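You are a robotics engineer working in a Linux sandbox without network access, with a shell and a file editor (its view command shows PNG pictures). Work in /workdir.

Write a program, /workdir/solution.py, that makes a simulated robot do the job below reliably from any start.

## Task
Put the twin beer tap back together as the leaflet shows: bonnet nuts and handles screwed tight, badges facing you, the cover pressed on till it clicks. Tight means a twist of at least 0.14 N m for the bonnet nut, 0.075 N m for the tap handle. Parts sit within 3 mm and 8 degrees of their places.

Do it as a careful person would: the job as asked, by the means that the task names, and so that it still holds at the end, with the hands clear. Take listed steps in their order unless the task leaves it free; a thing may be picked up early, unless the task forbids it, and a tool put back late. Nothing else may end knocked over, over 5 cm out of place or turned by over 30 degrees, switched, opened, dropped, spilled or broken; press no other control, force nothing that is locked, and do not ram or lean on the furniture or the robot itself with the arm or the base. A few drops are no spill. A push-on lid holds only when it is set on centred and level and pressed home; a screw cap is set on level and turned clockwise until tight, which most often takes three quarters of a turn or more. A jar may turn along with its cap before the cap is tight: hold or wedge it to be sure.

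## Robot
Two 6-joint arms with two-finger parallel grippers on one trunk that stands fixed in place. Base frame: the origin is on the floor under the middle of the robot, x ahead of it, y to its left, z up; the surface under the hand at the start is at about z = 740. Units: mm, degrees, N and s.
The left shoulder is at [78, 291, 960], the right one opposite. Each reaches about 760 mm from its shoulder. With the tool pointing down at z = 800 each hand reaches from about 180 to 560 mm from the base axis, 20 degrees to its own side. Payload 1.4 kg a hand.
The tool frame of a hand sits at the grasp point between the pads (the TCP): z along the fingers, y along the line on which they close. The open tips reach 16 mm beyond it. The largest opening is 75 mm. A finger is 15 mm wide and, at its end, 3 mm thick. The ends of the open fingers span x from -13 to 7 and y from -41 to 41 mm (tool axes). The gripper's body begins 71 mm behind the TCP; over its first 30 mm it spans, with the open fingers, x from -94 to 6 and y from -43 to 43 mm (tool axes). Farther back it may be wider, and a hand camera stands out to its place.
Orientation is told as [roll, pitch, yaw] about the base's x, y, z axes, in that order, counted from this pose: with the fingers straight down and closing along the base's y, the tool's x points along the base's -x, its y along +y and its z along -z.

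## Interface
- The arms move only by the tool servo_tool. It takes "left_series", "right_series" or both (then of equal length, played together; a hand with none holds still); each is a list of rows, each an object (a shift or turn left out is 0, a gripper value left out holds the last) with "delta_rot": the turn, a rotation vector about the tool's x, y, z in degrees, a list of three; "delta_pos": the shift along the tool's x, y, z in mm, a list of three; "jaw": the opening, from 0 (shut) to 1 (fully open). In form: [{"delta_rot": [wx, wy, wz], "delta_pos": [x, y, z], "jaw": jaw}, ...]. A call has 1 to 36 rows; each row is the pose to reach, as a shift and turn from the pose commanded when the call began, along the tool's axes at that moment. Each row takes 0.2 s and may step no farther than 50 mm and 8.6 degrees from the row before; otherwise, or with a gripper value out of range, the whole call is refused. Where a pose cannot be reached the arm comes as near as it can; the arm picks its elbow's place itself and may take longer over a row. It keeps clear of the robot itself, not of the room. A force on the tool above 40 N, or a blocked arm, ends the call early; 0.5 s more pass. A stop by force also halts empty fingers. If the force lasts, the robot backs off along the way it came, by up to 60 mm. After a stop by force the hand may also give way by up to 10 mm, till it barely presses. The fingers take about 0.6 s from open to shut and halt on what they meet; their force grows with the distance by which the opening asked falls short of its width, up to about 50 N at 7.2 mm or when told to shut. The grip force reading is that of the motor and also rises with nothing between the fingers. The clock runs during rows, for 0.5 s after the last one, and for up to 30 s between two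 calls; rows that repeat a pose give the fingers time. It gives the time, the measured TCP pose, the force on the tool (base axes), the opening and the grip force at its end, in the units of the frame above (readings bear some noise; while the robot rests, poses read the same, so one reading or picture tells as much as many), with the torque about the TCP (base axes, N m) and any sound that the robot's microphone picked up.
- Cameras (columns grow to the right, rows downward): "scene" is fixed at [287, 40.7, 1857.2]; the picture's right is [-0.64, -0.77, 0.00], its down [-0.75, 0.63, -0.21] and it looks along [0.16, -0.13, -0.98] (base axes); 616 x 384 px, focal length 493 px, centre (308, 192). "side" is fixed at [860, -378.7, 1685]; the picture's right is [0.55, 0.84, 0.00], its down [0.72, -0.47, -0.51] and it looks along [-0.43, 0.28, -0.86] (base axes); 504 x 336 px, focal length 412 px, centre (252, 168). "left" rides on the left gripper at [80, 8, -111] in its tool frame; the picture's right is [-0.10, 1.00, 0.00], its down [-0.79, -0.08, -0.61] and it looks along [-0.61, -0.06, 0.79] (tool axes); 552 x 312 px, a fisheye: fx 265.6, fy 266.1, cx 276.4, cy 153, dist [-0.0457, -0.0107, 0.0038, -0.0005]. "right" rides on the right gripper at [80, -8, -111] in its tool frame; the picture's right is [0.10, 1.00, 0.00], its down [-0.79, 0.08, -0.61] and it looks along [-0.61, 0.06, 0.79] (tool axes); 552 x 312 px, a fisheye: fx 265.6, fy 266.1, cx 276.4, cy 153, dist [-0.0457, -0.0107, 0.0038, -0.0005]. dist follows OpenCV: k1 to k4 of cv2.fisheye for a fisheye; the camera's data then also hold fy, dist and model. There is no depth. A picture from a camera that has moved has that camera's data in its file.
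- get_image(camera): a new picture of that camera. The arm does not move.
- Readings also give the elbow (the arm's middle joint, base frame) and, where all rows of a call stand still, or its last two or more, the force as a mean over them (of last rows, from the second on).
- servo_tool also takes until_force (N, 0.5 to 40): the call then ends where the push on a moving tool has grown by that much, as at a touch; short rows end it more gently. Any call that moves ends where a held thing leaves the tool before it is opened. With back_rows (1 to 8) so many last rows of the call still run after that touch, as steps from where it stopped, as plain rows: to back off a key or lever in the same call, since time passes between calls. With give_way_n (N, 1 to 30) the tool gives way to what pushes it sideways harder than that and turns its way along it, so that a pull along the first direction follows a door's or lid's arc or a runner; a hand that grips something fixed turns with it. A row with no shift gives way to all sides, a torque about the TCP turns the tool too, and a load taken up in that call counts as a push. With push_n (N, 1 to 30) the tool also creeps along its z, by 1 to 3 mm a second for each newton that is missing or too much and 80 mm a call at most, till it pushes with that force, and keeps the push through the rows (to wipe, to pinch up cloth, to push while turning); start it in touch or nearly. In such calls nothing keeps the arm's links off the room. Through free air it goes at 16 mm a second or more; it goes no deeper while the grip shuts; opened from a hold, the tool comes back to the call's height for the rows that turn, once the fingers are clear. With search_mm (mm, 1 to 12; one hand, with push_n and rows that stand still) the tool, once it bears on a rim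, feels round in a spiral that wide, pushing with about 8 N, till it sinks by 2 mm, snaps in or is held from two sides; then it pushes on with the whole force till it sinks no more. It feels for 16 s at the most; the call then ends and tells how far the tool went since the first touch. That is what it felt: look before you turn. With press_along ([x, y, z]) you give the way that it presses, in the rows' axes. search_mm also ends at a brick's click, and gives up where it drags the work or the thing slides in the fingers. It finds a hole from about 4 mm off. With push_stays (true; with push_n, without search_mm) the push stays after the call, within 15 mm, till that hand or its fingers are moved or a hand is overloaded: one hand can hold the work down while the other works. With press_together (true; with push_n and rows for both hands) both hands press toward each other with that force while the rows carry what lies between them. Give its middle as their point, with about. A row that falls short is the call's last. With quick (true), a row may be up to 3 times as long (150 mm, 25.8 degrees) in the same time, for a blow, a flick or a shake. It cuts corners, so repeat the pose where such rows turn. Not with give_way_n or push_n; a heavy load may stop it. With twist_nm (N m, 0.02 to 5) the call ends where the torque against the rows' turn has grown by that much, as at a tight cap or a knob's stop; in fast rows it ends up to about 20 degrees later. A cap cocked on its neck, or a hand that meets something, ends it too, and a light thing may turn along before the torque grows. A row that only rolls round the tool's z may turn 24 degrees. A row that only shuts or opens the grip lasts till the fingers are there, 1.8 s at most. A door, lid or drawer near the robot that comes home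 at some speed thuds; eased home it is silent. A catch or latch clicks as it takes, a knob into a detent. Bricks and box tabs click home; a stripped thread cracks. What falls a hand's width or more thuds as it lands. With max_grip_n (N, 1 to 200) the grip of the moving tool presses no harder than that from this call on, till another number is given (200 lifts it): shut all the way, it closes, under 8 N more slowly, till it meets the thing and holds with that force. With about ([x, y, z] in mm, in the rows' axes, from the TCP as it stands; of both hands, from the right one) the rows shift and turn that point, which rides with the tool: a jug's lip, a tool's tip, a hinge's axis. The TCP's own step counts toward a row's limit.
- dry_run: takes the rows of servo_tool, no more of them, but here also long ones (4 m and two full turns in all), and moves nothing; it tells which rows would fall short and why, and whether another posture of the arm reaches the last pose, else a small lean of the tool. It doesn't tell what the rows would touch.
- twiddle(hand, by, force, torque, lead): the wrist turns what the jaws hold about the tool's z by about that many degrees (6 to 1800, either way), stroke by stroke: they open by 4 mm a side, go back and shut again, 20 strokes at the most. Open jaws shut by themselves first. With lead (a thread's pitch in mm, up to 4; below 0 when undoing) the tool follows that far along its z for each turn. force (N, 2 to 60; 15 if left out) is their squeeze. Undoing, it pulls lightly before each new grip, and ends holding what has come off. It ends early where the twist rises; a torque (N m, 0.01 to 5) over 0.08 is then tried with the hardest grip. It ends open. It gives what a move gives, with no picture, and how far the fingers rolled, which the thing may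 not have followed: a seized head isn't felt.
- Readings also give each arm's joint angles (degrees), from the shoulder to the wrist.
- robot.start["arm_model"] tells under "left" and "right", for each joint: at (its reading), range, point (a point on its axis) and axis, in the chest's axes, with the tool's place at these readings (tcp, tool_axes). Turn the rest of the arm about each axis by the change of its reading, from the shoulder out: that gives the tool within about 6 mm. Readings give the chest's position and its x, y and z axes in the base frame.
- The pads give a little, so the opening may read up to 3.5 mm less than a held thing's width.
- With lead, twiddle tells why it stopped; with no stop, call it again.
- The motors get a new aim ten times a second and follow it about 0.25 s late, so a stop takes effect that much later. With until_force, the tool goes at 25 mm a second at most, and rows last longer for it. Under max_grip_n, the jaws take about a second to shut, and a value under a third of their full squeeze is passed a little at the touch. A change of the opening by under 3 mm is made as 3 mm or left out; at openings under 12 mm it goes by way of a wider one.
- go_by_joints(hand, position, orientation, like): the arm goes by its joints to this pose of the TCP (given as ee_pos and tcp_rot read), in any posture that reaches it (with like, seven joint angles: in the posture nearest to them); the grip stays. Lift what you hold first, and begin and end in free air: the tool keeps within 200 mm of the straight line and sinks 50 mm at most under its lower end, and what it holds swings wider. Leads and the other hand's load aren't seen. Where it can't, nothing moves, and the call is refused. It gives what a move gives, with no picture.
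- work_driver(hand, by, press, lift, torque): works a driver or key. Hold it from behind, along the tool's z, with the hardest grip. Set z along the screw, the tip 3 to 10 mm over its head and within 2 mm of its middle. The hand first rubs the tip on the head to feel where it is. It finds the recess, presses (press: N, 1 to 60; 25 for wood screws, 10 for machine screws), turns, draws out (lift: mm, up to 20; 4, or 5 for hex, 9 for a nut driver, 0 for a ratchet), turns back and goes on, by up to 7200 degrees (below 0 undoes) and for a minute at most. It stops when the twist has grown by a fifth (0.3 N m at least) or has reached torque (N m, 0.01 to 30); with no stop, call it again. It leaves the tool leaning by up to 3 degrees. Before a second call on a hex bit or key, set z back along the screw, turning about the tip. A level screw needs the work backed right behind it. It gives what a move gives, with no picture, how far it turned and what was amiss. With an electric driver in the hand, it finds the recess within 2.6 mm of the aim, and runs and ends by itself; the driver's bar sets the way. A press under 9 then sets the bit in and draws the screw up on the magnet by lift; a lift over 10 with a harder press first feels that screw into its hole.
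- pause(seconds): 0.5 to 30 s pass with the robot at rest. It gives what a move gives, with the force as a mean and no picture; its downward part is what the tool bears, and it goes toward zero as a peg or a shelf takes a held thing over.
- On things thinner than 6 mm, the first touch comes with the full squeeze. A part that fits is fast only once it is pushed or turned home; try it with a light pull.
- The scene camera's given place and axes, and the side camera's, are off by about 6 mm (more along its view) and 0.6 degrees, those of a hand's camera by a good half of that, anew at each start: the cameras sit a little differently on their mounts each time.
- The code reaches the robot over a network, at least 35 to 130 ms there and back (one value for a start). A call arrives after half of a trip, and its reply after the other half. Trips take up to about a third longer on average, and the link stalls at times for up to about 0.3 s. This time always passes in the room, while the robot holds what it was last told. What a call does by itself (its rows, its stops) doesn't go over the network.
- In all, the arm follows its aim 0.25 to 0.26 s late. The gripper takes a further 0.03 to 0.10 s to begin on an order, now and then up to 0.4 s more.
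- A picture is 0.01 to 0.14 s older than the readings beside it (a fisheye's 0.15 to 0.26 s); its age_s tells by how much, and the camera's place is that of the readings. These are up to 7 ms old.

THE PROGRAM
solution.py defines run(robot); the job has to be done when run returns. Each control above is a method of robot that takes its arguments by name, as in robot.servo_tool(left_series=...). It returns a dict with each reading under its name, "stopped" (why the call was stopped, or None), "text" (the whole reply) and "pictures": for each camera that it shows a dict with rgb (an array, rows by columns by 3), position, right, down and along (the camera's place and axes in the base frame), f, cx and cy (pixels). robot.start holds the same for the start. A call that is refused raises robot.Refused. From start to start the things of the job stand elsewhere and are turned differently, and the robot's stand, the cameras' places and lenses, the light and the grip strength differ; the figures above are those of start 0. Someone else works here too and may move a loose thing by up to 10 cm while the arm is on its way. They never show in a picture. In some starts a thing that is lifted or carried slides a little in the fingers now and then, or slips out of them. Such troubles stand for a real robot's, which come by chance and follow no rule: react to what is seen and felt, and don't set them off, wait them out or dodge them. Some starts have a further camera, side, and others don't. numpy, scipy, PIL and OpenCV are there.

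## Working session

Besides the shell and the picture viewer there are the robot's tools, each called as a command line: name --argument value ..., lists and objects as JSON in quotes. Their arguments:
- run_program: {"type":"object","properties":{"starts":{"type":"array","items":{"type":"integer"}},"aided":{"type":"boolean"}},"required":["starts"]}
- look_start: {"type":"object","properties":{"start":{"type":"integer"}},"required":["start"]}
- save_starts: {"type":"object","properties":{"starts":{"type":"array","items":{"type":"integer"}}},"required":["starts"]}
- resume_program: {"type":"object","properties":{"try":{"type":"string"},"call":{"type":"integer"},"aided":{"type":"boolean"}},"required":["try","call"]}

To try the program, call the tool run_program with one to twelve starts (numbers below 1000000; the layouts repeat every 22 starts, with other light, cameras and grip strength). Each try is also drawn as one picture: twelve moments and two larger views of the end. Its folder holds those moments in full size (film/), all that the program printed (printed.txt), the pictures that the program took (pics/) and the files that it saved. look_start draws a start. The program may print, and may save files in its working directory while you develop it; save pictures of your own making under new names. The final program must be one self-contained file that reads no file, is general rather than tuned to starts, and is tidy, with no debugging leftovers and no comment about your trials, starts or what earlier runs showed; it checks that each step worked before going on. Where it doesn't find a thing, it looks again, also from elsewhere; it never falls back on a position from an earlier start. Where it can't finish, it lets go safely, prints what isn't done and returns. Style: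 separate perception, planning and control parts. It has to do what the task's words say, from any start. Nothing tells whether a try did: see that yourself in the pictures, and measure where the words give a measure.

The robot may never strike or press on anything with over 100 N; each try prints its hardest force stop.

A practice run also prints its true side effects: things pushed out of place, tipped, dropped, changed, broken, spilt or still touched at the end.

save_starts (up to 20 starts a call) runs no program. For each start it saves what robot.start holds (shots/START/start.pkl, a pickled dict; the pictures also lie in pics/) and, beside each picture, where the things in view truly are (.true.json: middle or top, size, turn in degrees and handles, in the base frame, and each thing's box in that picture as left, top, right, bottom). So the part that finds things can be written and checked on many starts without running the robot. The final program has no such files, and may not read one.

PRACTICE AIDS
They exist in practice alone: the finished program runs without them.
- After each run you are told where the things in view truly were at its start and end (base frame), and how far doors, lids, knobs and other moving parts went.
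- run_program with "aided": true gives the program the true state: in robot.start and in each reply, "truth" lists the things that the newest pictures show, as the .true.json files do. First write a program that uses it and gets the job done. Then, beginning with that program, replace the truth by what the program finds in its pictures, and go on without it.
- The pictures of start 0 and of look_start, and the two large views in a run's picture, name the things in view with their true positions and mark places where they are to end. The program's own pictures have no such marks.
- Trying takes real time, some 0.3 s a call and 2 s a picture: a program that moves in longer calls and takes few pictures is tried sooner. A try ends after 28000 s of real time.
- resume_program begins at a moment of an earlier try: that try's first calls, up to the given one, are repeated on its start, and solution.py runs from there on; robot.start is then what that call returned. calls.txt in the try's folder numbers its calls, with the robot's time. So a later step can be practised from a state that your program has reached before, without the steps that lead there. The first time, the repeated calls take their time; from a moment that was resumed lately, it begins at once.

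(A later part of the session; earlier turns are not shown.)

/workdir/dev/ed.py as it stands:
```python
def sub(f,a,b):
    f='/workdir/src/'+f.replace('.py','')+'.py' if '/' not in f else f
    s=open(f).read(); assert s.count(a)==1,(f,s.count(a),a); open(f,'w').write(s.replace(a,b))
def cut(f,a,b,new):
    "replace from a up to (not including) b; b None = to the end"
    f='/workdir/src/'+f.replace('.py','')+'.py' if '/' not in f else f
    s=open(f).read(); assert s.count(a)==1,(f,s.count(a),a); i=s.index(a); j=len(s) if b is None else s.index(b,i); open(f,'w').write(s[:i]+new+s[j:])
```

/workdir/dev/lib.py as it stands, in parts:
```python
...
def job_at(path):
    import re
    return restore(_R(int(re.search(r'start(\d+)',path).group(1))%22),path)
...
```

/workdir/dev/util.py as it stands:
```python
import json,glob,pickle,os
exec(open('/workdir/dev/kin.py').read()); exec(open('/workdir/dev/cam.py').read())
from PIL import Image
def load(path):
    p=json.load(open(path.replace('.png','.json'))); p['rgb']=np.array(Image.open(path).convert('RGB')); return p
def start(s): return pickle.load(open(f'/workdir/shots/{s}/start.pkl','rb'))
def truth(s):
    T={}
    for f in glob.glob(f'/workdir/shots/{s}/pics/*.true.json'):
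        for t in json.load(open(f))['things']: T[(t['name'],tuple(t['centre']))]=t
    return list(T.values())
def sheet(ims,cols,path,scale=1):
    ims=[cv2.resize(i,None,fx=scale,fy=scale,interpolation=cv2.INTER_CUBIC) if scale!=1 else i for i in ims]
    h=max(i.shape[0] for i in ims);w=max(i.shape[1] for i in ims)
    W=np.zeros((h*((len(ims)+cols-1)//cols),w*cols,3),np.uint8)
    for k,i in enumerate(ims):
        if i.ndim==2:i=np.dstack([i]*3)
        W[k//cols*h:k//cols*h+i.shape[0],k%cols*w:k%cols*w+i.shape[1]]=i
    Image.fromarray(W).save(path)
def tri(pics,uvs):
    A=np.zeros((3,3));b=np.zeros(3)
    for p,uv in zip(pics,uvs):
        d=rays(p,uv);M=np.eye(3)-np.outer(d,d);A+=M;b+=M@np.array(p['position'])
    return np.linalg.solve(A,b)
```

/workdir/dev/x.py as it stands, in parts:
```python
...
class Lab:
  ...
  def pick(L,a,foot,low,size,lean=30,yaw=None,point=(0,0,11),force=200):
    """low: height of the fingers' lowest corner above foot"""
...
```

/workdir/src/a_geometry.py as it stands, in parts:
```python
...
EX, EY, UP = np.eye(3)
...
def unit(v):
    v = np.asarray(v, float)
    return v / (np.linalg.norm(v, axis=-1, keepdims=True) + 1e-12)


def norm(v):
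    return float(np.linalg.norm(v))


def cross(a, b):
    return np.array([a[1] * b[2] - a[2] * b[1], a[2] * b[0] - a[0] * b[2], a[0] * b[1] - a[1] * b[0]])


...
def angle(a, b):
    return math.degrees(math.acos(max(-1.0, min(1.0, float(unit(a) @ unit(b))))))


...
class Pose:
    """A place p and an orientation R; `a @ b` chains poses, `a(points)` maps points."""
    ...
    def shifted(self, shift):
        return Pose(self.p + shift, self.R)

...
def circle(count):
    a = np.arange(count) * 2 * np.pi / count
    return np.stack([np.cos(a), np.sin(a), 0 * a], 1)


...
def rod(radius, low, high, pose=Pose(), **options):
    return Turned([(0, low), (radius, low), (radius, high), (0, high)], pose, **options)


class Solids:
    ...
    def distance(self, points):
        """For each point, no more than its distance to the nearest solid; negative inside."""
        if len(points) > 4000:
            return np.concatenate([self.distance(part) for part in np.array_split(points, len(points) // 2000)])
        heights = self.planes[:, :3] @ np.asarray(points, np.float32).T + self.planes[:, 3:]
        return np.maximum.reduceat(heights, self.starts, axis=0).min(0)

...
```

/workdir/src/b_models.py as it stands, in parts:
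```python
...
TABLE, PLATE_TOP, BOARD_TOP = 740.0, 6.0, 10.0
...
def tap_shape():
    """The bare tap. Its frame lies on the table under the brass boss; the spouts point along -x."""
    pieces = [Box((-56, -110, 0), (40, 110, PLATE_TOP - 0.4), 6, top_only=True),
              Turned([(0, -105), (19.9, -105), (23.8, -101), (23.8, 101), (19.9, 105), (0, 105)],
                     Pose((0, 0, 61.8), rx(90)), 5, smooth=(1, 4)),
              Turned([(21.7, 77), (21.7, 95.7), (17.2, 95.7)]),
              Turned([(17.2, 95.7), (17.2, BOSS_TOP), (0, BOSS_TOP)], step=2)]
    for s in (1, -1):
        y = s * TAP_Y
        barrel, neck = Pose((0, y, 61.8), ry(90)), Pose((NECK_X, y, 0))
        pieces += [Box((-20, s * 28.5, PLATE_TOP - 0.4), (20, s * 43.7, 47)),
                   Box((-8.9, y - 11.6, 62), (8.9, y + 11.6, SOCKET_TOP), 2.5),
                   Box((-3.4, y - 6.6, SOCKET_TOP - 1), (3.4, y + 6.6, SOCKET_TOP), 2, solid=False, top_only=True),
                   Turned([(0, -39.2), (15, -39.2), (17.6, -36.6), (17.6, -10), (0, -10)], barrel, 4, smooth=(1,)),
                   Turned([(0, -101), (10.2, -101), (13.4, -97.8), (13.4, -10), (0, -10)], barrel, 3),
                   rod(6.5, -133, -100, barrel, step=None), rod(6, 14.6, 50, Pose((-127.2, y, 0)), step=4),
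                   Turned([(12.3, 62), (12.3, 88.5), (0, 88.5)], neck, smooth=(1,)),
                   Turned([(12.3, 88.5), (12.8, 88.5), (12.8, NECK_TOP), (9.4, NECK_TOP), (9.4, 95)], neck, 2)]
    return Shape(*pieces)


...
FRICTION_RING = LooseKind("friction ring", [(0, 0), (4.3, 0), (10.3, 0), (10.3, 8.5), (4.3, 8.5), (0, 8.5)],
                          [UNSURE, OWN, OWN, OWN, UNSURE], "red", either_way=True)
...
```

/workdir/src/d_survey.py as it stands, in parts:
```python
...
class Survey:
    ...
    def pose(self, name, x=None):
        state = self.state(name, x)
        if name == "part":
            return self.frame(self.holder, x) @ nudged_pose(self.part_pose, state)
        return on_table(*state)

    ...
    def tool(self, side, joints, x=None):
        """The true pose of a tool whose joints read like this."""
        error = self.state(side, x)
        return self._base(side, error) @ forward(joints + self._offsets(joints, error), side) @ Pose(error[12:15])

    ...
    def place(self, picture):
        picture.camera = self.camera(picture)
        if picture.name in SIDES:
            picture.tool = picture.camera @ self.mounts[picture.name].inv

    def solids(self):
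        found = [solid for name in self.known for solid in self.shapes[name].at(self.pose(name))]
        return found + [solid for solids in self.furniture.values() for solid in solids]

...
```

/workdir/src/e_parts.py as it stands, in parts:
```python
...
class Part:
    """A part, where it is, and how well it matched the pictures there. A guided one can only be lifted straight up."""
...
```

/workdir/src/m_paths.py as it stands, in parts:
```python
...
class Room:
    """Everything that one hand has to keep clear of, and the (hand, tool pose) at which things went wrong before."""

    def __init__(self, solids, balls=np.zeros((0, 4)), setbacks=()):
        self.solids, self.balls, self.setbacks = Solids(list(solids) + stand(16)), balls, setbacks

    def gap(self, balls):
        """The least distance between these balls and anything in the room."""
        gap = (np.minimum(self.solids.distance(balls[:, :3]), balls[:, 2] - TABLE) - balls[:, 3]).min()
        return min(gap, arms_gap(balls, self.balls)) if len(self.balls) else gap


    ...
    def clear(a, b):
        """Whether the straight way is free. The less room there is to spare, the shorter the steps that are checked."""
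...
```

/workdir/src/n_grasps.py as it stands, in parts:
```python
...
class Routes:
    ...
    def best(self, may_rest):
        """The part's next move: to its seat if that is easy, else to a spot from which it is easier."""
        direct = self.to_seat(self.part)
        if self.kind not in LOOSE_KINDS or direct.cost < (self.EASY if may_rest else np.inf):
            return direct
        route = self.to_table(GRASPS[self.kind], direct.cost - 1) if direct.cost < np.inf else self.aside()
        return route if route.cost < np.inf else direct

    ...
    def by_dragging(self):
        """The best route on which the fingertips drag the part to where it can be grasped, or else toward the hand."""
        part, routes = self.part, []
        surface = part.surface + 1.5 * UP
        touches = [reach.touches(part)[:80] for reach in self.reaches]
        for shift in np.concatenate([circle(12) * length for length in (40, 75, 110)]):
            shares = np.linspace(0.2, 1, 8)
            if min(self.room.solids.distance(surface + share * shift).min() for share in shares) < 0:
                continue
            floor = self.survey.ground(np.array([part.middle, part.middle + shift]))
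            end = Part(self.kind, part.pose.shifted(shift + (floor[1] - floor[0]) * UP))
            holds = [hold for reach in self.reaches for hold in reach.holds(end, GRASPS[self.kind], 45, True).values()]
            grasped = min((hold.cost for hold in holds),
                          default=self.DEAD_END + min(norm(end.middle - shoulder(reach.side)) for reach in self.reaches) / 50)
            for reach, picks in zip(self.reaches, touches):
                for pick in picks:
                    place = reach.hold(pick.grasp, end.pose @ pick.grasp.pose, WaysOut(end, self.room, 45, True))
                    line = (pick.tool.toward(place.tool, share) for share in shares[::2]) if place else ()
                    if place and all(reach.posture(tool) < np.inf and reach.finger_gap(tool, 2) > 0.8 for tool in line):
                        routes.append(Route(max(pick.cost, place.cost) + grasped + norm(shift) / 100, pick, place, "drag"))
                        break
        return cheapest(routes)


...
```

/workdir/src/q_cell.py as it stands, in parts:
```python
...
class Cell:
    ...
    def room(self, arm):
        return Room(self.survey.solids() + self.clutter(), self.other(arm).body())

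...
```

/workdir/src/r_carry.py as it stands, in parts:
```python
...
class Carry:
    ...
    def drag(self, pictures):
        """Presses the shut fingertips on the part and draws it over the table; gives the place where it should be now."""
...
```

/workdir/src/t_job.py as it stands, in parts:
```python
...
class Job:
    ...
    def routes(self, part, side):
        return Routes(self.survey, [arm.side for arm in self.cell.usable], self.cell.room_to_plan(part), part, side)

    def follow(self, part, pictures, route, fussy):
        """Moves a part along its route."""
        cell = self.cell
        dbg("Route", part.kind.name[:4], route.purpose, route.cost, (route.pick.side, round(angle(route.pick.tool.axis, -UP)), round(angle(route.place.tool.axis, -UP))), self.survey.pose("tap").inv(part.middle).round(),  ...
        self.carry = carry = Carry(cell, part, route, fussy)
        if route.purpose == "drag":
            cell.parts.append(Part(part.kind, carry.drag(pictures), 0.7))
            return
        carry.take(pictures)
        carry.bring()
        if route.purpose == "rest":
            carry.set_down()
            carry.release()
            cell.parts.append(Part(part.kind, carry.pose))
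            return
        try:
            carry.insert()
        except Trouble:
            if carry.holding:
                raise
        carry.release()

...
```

View /workdir/v/a.png

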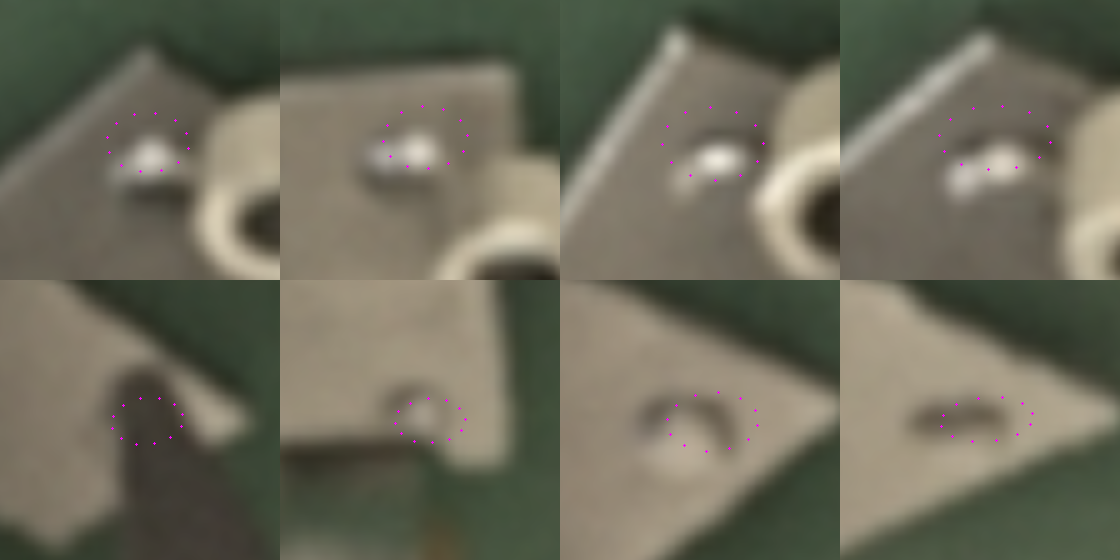

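```bash
cd /workdir; grep -n "setbacks" src/*.py | cut -c1-170; cat > /tmp/e.py <<'E'
from ed import *
sub('b_models','''(9.4, 95)], neck, 2)]
''','''(9.4, 95)], neck, 2)]
        pieces += [rod(4.7, PLATE_TOP - 0.4, PLATE_TOP + 2.5, Pose((x, s * 98, 0)), step=None) for x in (-44, 28)]
''')
sub('n_grasps','''        for shift in np.concatenate([circle(12) * length for length in (40, 75, 110)]):
            shares = np.linspace(0.2, 1, 8)
            if min(self.room.solids.distance(surface + share * shift).min() for share in shares) < 0:
                continue
''','''        shares = np.linspace(0.2, 1, 8)
        for shift in np.concatenate([circle(count) * length for count, length in ((12, 40), (24, 75), (12, 110))]):
            blocked = [min(self.room.solids.distance(surface + share * shift + aside).min() for share in shares) < 0
                       for aside in np.outer([0, -4, 4], cross(UP, unit(shift)))]
            if blocked[0]:
                continue
''')
sub('n_grasps','''            for reach, picks in zip(self.reaches, touches):''','''            tried = sum(hand is None and norm(pose.p - end.pose.p) < 25 for hand, pose in self.room.setbacks)
            cost = grasped + norm(shift) / 100 + 1.5 * any(blocked) + tried
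            for reach, picks in zip(self.reaches, touches):''')
sub('n_grasps','max(pick.cost, place.cost) + grasped + norm(shift) / 100, pick','max(pick.cost, place.cost) + cost, pick')
sub('t_job','''            cell.parts.append(Part(part.kind, carry.drag(pictures), 0.7))
''','''            end = carry.drag(pictures)
            cell.parts.append(Part(part.kind, end, 0.7))
            cell.setbacks.append((None, end))
''')
sub('m_paths','''    """Everything that one hand has to keep clear of, and the (hand, tool pose) at which things went wrong before."""''','''    """Everything that one hand has to keep clear of, and what has been tried in this step and is better not tried again.

    Such a setback is (hand, pose of its tool), or (None, pose to which a part was to be dragged).
    """''')
E
dev/py /tmp/e.py; cat > /tmp/c.py <<'E'
from lib import *
J=job_at('072_start45/cp_8.pkl');C=J.cell;S=C.survey;tap=S.pose('tap')
for at in ((38,57,6),(35,73,6),(38,85,6)):
    C.parts=[p for p in C.parts if not(p.kind is FRICTION_RING and norm(p.middle-tap(at))<60)]
    part=Part(FRICTION_RING,Pose(tap(at)));C.parts.append(part);C.setbacks.clear()
    for k in range(2):
        t=time.time();r=J.routes(part,'right').best(True);sh=r.place.tool.p-r.pick.tool.p
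        print(at,r.purpose,round(r.cost,2),r.pick.side,tap.R.T@sh,round(angle(r.pick.tool.axis,-UP)),'%.1fs'%(time.time()-t));C.setbacks.append((None,part.pose.shifted(sh)))
E
dev/py /tmp/c.py; awk '/STEP seat ring left/{f=1} /STEP ball lever left/{f=0} f' runs/072_start47/log.txt | grep "^T \|TRY\|STEP" | cut -c1-100 | awk '/^TRY/{printf "\n%s %s:",$5,$6; next} /^T /{$1="";$3="";$4="";$5="";$6="";$7="";sub(/F \[.*/,"");printf "%s|",$0;next}{print}' | sed 's/  */ /g; s/off//g; s/tilt/t/g' | cut -c1-200
```

```text
src/m_paths.py:61:    def __init__(self, solids, balls=np.zeros((0, 4)), setbacks=()):
src/m_paths.py:62:        self.solids, self.balls, self.setbacks = Solids(list(solids) + stand(16)), balls, setbacks
src/n_grasps.py:127:        setbacks = sum(side == self.side and norm(tool.p - other.p) < 30 and (tool.R * other.R).sum() > 2.93
src/n_grasps.py:128:                       for side, other in self.room.setbacks)
src/n_grasps.py:129:        return 5 / margin + 6 / gap + ((joints[4] - 90) / 70) ** 2 + (joints[5] / 130) ** 2 + 0.7 * setbacks ** 2
src/q_cell.py:16:        self.usable, self.pictures, self.awkward, self.setbacks = [], [], [], []
src/q_cell.py:29:        return Room(self.survey.solids() + self.clutter(without), setbacks=self.setbacks)
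src/s_fasten.py:41:        cell.setbacks.append((self.arm.side, tool))
src/t_job.py:117:            cell.setbacks.append((carry.arm.side, (carry.place if carry.taken else carry.pick).tool))
src/t_job.py:149:                self.cell.setbacks.clear()
(38, 57, 6) drag 8.37 left [19.35 72.46 -5.6 ] 49 4.6s
(38, 57, 6) drag 9.37 left [19.35 72.46 -5.6 ] 49 4.7s
(35, 73, 6) drag 7.13 left [34.63 20.03 -5.6 ] 53 4.8s
(35, 73, 6) drag 8.13 left [34.63 20.03 -5.6 ] 53 4.7s
(38, 85, 6) drag 5.59 left [34.63 20.03 -5.6 ] 44 4.9s
(38, 85, 6) drag 6.59 left [34.63 20.03 -5.6 ] 44 5.0s
STEP seat ring left
 10  [150.4, 101.8, -93.2] t 1 | 11  [150.5, 101.7, -93.2] t 1 | 12  [152.2, 102.2, -47.9] t 1 | 13  [1.0, 4.3, 20.1] t 0 |
0 0: 14  [1.1, -2.4, 10.5] t 8 | 15  [1.4, -1.9, 4.8] t 1 |
0 0: 16  [1.4, -2.1, 10.0] t 8 | 17  [0.7, -0.5, 4.8] t 1 |
-1.2 0: 18  [0.1, -0.6, 9.2] t 8 | 19  [-0.2, -0.1, 3.1] t 0 | 20  [0.3, -0.4, 3.1] t 0 |
1.2 0: 21  [2.5, -2.1, 10.2] t 8 | 22  [0.4, 0.0, 3.1] t 0 | 23  [0.6, 0.1, 2.9] t 0 |
0 1: 24  [1.3, -0.4, 8.5] t 8 | 25  [-0.2, 0.5, 3.0] t 0 | 26  [0.7, -0.1, 3.0] t 0 |
0 -1: 27  [1.9, -0.7, 9.4] t 8 | 28  [-0.2, 0.4, 3.0] t 0 | 29  [0.5, -0.2, 3.0] t 0 |
-2.4 0: 30  [-0.2, 0.3, 9.6] t 8 | 31  [-0.8, 0.4, 3.1] t 1 | 32  [0.4, -0.4, 3.0] t 0 |
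2.4 0: 33  [3.9, -2.4, 9.8] t 8 | 34  [0.3, -0.1, 3.1] t 1 | 35  [0.6, -0.2, 3.0] t 1 |
-1.2 -1: 36  [-0.2, -0.1, 8.5] t 8 | 37  [0.3, -0.9, 5.0] t 1 |
1.2 1: 38  [2.3, -1.4, 9.5] t 8 | 39  [-0.8, 0.5, 3.1] t 0 | 40  [0.7, -0.1, 3.0] t 0 |
-1.2 1: 41  [-0.1, 0.5, 9.8] t 8 | 42  [0.1, 0.7, 3.0] t 1 | 43  [0.7, -0.1, 2.9] t 0 |
1.2 -1: 44  [2.4, -1.2, 10.5] t 8 | 45  [1.3, -0.3, 4.9] t 1 |
-3.6 0: 46  [-1.1, 1.1, 8.9] t 8 | 47  [-0.8, 0.8, 4.7] t 1 |
3.6 0: 48  [4.5, -2.4, 9.1] t 8 | 49  [0.5, -0.0, 3.0] t 0 | 50  [0.6, -0.1, 3.0] t 0 | 51  [-76.6, 435.2, -93.1] t 1 | 52  [-76.6, 435.3, -93.2] t 1 | 53  [-76.8, 434.7, -50.0] t 1 | 54  [1.4, 0.7, 2
0 0: 55  [-0.8, -1.0, 7.7] t 8 | 56  [1.9, -0.4, 3.8] t 1 | 57  [1.4, -1.9, 3.7] t 1 |
0 0: 58  [-0.9, -2.8, 8.8] t 8 | 59  [0.5, -1.6, 9.3] t 8 | 60  [2.7, -0.6, 3.6] t 1 | 61  [1.8, -0.4, 3.8] t 1 |
-1.2 0: 62  [-0.4, -1.5, 9.7] t 8 | 63  [0.3, -0.4, 0.6] t 1 | 64  [-0.5, -0.3, 0.2] t 3 |STEP seat ring right
 65  [-130.5, 102.2, -93.1] t 1 | 66  [-130.3, 102.1, -93.1] t 1 | 67  [-130.6, 102.3, -50.1] t 1 | 68  [-0.3, -2.5, 21.7] t 0 |
0 0: 69  [0.9, 0.2, 7.7] t 8 | 70  [1.9, 1.0, 5.3] t 1 |
0 0: 71  [0.6, 1.8, 8.2] t 8 | 72  [1.9, 1.0, 5.4] t 1 |
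-1.2 0: 73  [-0.7, 0.7, 8.6] t 8 | 74  [0.6, 0.4, 5.3] t 1 |
1.2 0: 75  [0.9, 0.9, 8.8] t 8 | 76  [3.4, 2.0, 5.4] t 1 |
0 1: 77  [1.1, 1.8, 8.8] t 8 | 78  [1.9, 1.0, 5.3] t 1 |
0 -1: 79  [1.0, 0.4, 9.6] t 8 | 80  [1.9, 1.0, 5.3] t 1 |
-2.4 0: 81  [-1.3, -0.3, 9.7] t 8 | 82  [-0.0, -0.4, 0.7] t 0 | 83  [-0.2, -0.5, 1.2] t 3 |
```

```bash
cd /workdir && wc -l src/*.py && cat src/r_carry.py
```

```text
   325 src/a_geometry.py
   159 src/b_models.py
   258 src/c_fit.py
   410 src/d_survey.py
   261 src/e_parts.py
   161 src/m_paths.py
   355 src/n_grasps.py
   184 src/p_arm.py
   228 src/q_cell.py
   286 src/r_carry.py
   126 src/s_fasten.py
   168 src/t_job.py
    21 src/z_run.py
  2942 total


# ----------------------------------------------------------------------------
# Control: taking a part, carrying it and setting it in place
# ----------------------------------------------------------------------------

DRAG_PUSH = 5.0


class Carry:
    """One part on its way, from the grasp to the release. Heights are those of its foot over its place."""

    FEELING = [(0, 0), (0, 0), (-1.2, 0), (1.2, 0), (0, 1), (0, -1), (-2.4, 0), (2.4, 0), (-1.2, -1), (1.2, 1),
               (-1.2, 1), (1.2, -1), (-3.6, 0), (3.6, 0)]
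    ASTRAY = 9.0  # A part this far off its line is beside its place, and is not pushed on.

    def __init__(self, cell, part, route, fussy):
        self.cell, self.survey, self.arm = cell, cell.survey, cell.arms[route.pick.side]
        self.least_fit = 0.46 if fussy and part.kind is not LEVER else 0.4
        self.part, self.kind, self.pick, self.place = part, part.kind, route.pick, route.place
        self.drift = np.zeros(3)
        self.taken = self.at_seat = False
        self.aim_at("tap", self.place)

    def aim_at(self, base, place):
        """Makes the part's place that of this Hold, to be found by way of the thing `base`."""
        self.base, self.place = base, place
        self.target = self.survey.pose(base).inv @ place.tool @ place.grasp.pose.inv

    @property
    def pose(self):
        return self.survey.pose("part")

    @property
    def holding(self):
        return self.survey.holder is not None and self.arm.width > self.pick.grasp.width - 4.5

    def look(self, fresh=False, unseen=0.0):
        """Takes a picture and fits the part and the fixed things to it; gives the part's fit, or `unseen`."""
        survey, picture, clutter = self.survey, self.cell.picture(self.arm.side), self.cell.clutter(self.part)
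        if not survey.holder:
            fits = survey.improve(picture, survey.known + ["part"], clutter)
        elif self.holding:
            fits = {"part": survey.check_hold(picture, fresh), **survey.improve(picture, survey.known, clutter)}
        else:
            raise Trouble("the %s slipped out of the fingers" % self.kind.name)
        snap(picture, self.survey, fits, self.kind)  # DBG
        rep(self)  # DBG
        return fits.get("part", unseen)

    def approach(self, pictures):
        """Brings the open fingers round the part, checking on the way that it is still there."""
        arm, survey, pick, part = self.arm, self.survey, self.pick, self.part
        frame = pick.tool @ pick.grasp.pose.inv
        if part.kind not in LOOSE_KINDS:
            survey.follow(part.kind.shape, frame, [2, 2, 0.5, 2, 2, 2])
        else:
            survey.follow(part.kind.shape, frame, [3, 3, 0.4, 1, 1, 6] if part.still else [3, 3, 2, 5, 5, 5])
        for picture in pictures:
            survey.improve(picture, ["part"], self.cell.clutter(part))
        self.cell.park(self.cell.other(arm))
        arm.travel(arm.joints_for(pick.tool.shifted(pick.access)), self.cell.room(arm), pick.opening)
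        for share in (1.0, 0.4):
            arm.move((self.pose @ pick.grasp.pose).shifted(share * pick.access), within=3)
            if self.look(unseen=1.0) < self.least_fit:
                raise Trouble("the %s is no longer where it was" % part.kind.name)
        tool = self.pose @ pick.grasp.pose
        arm.move(tool.shifted(0.1 * pick.access), within=1.0)
        arm.move(tool, within=1.2, step=3)
        return tool

    def drag(self, pictures):
        """Presses the shut fingertips on the part and draws it over the table; gives the place where it should be now."""
        arm, shift = self.arm, self.place.tool.p - self.pick.tool.p
        tool, tip = self.approach(pictures), SHUT_TIPS.mean(0)
        way = (tool.shifted(share * shift) for share in (0, *np.linspace(0, 1, 30), 1))
        line = [tool, *itertools.takewhile(arm.reaches, way)]
        arm.send([arm.aim_for(pose, -DRAG_PUSH * UP, pose(tip)) for pose in line])
        arm.withdraw(line[-1], self.place.access)
        self.survey.strained(arm.side, 1)
        self.part.match = 0.5
        return self.pose.shifted(line[-1].p - tool.p)

    def take(self, pictures):
        arm, survey, grasp, kind = self.arm, self.survey, self.pick.grasp, self.kind
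        tool = self.approach(pictures)
        arm.grip(0)
        dbg("gripped", arm.width, grasp.width)  # DBG
        if not -3.0 < arm.width - grasp.width < 2.5:
            arm.grip(self.pick.opening)
            arm.withdraw(tool, self.pick.access)
            raise Trouble("the fingers missed the %s" % kind.name)
        self.cell.parts.remove(self.part)
        self.taken = True
        survey.hand_over(arm.side)
        survey.loosen_grip([1, 3, 1, 5, 4, 4] if kind is BADGE else [0.5, 3, 0.5, 3, 1, 3])
        survey.observe(lambda x: nudged_pose(survey.part_pose, survey.state("part", x))(grasp.centred)[:, 1],
                       [0.3] * len(grasp.centred))
        heights = np.linspace(0, kind.height, 5)
        arm.load = placed(np.array([(0, 0, z, kind.radius + 1) for z in heights]), survey.held)
        for offset in self.pick.legs:
            arm.withdraw(tool, offset)
        if self.look(fresh=True) < self.least_fit - 0.05:
            raise Trouble("the %s lies askew in the fingers" % kind.name)

    def tool_for(self, pose):
        """The pose of the tool that gives the held part this one, or, if the arm cannot do that, at least its foot."""
        held, planned = self.survey.held, self.place.tool.R
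        wanted = swing(planned @ held.axis, pose.axis) @ planned if self.kind in LOOSE_KINDS else pose.R @ held.R.T
        for share in np.linspace(1, 0, 11):
            R = rotation(share * turn_of(wanted @ planned.T)) @ planned
            tool = Pose(pose.p - R @ held.p, R)
            if self.arm.reaches(tool):
                break
        return tool

    @property
    def seat(self):
        return self.survey.pose(self.base) @ self.target

    @property
    def height(self):
        return self.pose.p[2] - self.seat.p[2]

    def station(self, height, ahead=0.0, tilt=0.0, across=0.0):
        """The part's pose near its place; `ahead` is away from the hand's camera, and a tilt lowers the near edge."""
        onward = unit((self.place.tool.axis - self.place.tool.R[:, 0]) * [1, 1, 0])
        sideways = cross(UP, onward)
        return self.seat.shifted(height * UP + ahead * onward + across * sideways).turned(rotation(-tilt * sideways))

    def bring(self):
        self.arm.travel(self.arm.joints_for(self.tool_for(self.station(self.place.rise))), self.cell.room(self.arm))
        self.look()

    def hover(self, *station, within=1.2):
        """Holds the part at a station in free air, looking until the pictures agree."""
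        self.drift = np.zeros(3)
        for _ in range(3):
            self.arm.move(self.tool_for(self.station(*station)))
            self.look()
            if norm((self.pose.p - self.station(*station).p) * [1, 1, 0.4]) < within:
                break

    def stroke(self, keys):
        """Runs through (rows, pose of the part, downward push) in one go, and looks where the part has got to."""
        aims = [self.arm.aim]
        for rows, pose, push in keys:
            start, goal = aims[-1], self.arm.aim_for(self.tool_for(pose.shifted(-self.drift)), -push * UP, pose.p)
            aims += [start.toward(goal, (k + 1) / rows) for k in range(rows)]
        self.arm.send(aims[1:])
        self.survey.strained(self.arm.side, 2)
        self.look()

    def drag_in(self, edge, tilt, lead, across, sway=3.0, pull=4.0):
        """Sets the part down tilted and a little too far, and drags it back, swaying, till its low edge is caught."""
        self.hover(edge + 5, lead, tilt, across, within=2.0)
        keys = [(4, self.station(edge - 3, lead, tilt, across), 0.0)]
        for k, share in enumerate(np.minimum(np.arange(1, 9) / 6, 1)):
            keys.append((2, self.station(edge - 3 - share, lead - (lead + pull) * share, tilt, sway * (-1) ** k), 3 * share))
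        for k, share in enumerate(np.linspace(1, 0, 7)):
            lean = tilt * max(0, 1.2 * share - 0.2)
            keys.append((2, self.station(edge - 4, -pull * share, lean, sway * share * (-1) ** k), 3.0))
        self.stroke(keys)

    def work_down(self, height, sway=2.0, rows=24, ahead=0.0, across=0.0):
        """Lowers the part to this height while circling, so that it finds its way past edges."""
        start, keys = self.height, []
        for k in range(1, rows + 1):
            x, y, _ = circle(6)[k % 6] * sway * min(1.0, (rows - k) / 6)
            keys.append((1, self.station(start + (height - start) * min(1.0, 1.5 * k / rows), ahead + x, 0, across + y), 0.0))
        self.stroke(keys)

    def lift_to(self, height):
        self.arm.glide(self.tool_for(self.station(height)), step=3)
        self.survey.strained(self.arm.side, 1)

    def pass_edge(self, edge, ahead, across):
        """Tries to get the part's foot past an edge at this height; tells whether it did."""
        tilt = ENTRY_TILTS.get(self.kind)
        past = edge - (2.3 if tilt else 4.0)
        dbg("TRY edge", self.kind.name, ahead, across)  # DBG
        if tilt:
            self.drag_in(edge, tilt, 1.5 + ahead, across)
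        else:
            self.hover(edge + 3, ahead, 0, across, within=1.0)
            self.work_down(edge - 5.5, 1.5, 18, ahead, across)
        if self.height > past and (self.height < edge - 0.8 or self.kind is LEVER):
            self.work_down(max(edge - 8, -1), 1.5, 18)
        return self.height < past and norm(self.aside) < self.ASTRAY

    @property
    def aside(self):
        """How far the part's foot is off the line on which it should come down."""
        return (self.pose.p - self.station(self.height).p) * [1, 1, 0]

    def lower(self, height, slack):
        """Works the part down till it is within `slack` of this height, making up for the arm's drifting off the line."""
        for deeper, sway in ((1, 2), (4, 3), (7, 3), (7, 4)):
            dbg("TRY lower", self.kind.name, height, deeper, self.drift)  # DBG
            self.work_down(height - deeper, sway)
            if self.height < height + slack or norm(self.aside) > self.ASTRAY:
                break
            self.drift = np.clip(self.drift + 0.8 * self.aside * (norm(self.aside) > 1.5), -6, 6)

    def insert(self):
        """Sets the part on its seat or on the start of its thread, feeling for the way ever farther from the likely one."""
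        kind = self.kind
        edge, self.at_seat = ENTRY_HEIGHTS[kind] - SEAT_HEIGHTS[kind], True
        for ahead, across in self.FEELING:
            if kind is NUT:
                self.hover(edge - kind.height + 7, ahead, 0, across)
                self.lower(edge - kind.height - 4, 3.0)
                entered = self.height < edge - kind.height - 1
            else:
                entered = self.pass_edge(edge, ahead, across)
            if entered:
                if kind is NUT:
                    self.hover(THREAD_LENGTH + 6)
                if kind not in (COVER, SEAT_RING):
                    goal = {NUT: THREAD_LENGTH - 2, HANDLE: THREAD_LENGTH, FRICTION_RING: 2.0}.get(kind, 0.0)
                    self.lower(goal, 3.0 if kind is NUT else 2.5)
                on_the_rim = kind is NUT and self.height > THREAD_LENGTH + 1.3 and norm(self.aside) > 3
                if self.height < (edge - 9 if kind is FRICTION_RING else TOO_HIGH[kind] + 2) and not on_the_rim:
                    return
            self.lift_to(edge + 8 - kind.height * (kind is NUT))
        raise Trouble("the %s does not go into its place" % kind.name)

    def set_down(self):
        """Lowers the part on to the table."""
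        self.hover(6.0, within=2.5)
        self.arm.glide(self.tool_for(self.station(0.5)), step=3)

    def give_up(self, side):
        """Takes a part that is still held away from its place, and leaves it where it can be taken again."""
        if self.holding and norm(self.aside) < 30:
            self.arm.withdraw(self.arm.pose, UP * max(0.0, self.place.rise - self.height))
        if self.holding:
            self.at_seat = False
            if self.kind in LOOSE_KINDS:
                self.lay_down()
            else:
                self.put_back(side)
            self.release()

    def put_back(self, side):
        """Sets a lever or a badge back into the rack on the board of this side."""
        rack, depth = self.cell.racked[self.kind, side], RACK_DEPTHS[self.kind]
        self.aim_at(side + " board", self.pick)
        self.target = min((racked(self.kind, side) @ turn for turn in symmetries_of(self.kind, False, 180)),
                          key=lambda pose: norm(pose.R - self.target.R))
        self.bring()
        for ahead, across in self.FEELING:
            if self.pass_edge(depth, ahead, across):
                self.lower(0.0, 2.5)
                break
            self.lift_to(depth + 8)
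        self.cell.parts.append(rack)

    def lay_down(self):
        """Takes the part to a free spot on the table, or back, in the attitude in which it was found."""
        arm, held, room = self.arm, self.survey.held, self.cell.room(self.arm)
        reach, options = Reach(self.survey, arm.side, room), [(6.0, self.pick.tool.shifted(2 * UP))]
        for spot, turn in itertools.product(free_spots(self.survey, room, self.kind, arm.side), range(0, 360, 20)):
            R = rz(turn) @ self.pick.tool.R
            lowest = (held(np.concatenate(self.kind.shape.hulls)) @ R.T)[:, 2].min()
            tool = Pose(spot + UP * max(2 - lowest, FINGER_TIP + 3), R)
            options.append((reach.along(tool, [45 * UP], arm.width + 12) + reach.posture(tool), tool))
        for cost, tool in sorted(options, key=first)[:8]:
            if cost < np.inf:
                with suppress(Trouble):
                    arm.travel(arm.joints_for(tool.shifted(45 * UP)), room)
                    arm.glide(tool, step=6)
                    break
            if not self.holding:
                break

    def release(self):
        """Opens the fingers and draws the hand away."""
        arm, tool = self.arm, self.arm.pose
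        self.survey.hand_over(None)
        arm.grip(self.place.opening)
        arm.load = np.zeros((0, 4))
        upright_handle = self.kind is HANDLE and self.pose.axis[2] > 0.7
        arm.withdraw(tool, -50 * tool.axis if upright_handle else self.place.access)
        self.survey.strained(arm.side, 1)
        self.survey.loosen("part", [1, 1, 1.5, 3, 3, 3])
```

```bash
cd /workdir; cat dev/sum.sh dev/step.sh
```

```text
#!/bin/bash
# sum.sh run : the steps that were not plain
for d in /workdir/runs/$1_start*; do echo "== $(basename $d) $(grep CHECKPOINT $d/log.txt | tail -1 | cut -c11-70)"; grep -E "^(STEP|TROUBLE|Route|SLID|TRY edge|refind)|left the tool" $d/log.txt | sed -E 's/.*left the tool.*/DROP/; s/^TROUBLE.* (left|right) (the|no|there|a) /!\2 /; s/^TRY edge.*/e/; s/^Route //; s/^SLID/S/; s/[(),\x27]//g; s/\.0\b//g' | cut -c1-75 | awk '/^STEP/{printf "\n%s: ", substr($0,6); next}{printf "%s | ", $0}' | grep -E "!|rest|drag|inf|DROP|e \| e \| e" | cut -c1-${2:-600}; done
#!/bin/bash
# step.sh run 'handle left' [regex]
awk -v s="STEP $2" 'index($0,"STEP")==1{on=index($0,s)==1} on' $(ls -d /workdir/runs/$1 2>/dev/null || ls -d /workdir/runs/$1* | tail -1)/log.txt | grep -E "${3:-^[A-Z]|^direct|^to table|^from above|^gripped|^inspect}" | grep -v ^CHECK | sed -E "s/^(T [0-9]+) [a-z ]{5,6} /\1 /; s/, /,/g; s/\('lev',/(/; s/0000[0-9]+//g" | cut -c1-${4:-150}
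```

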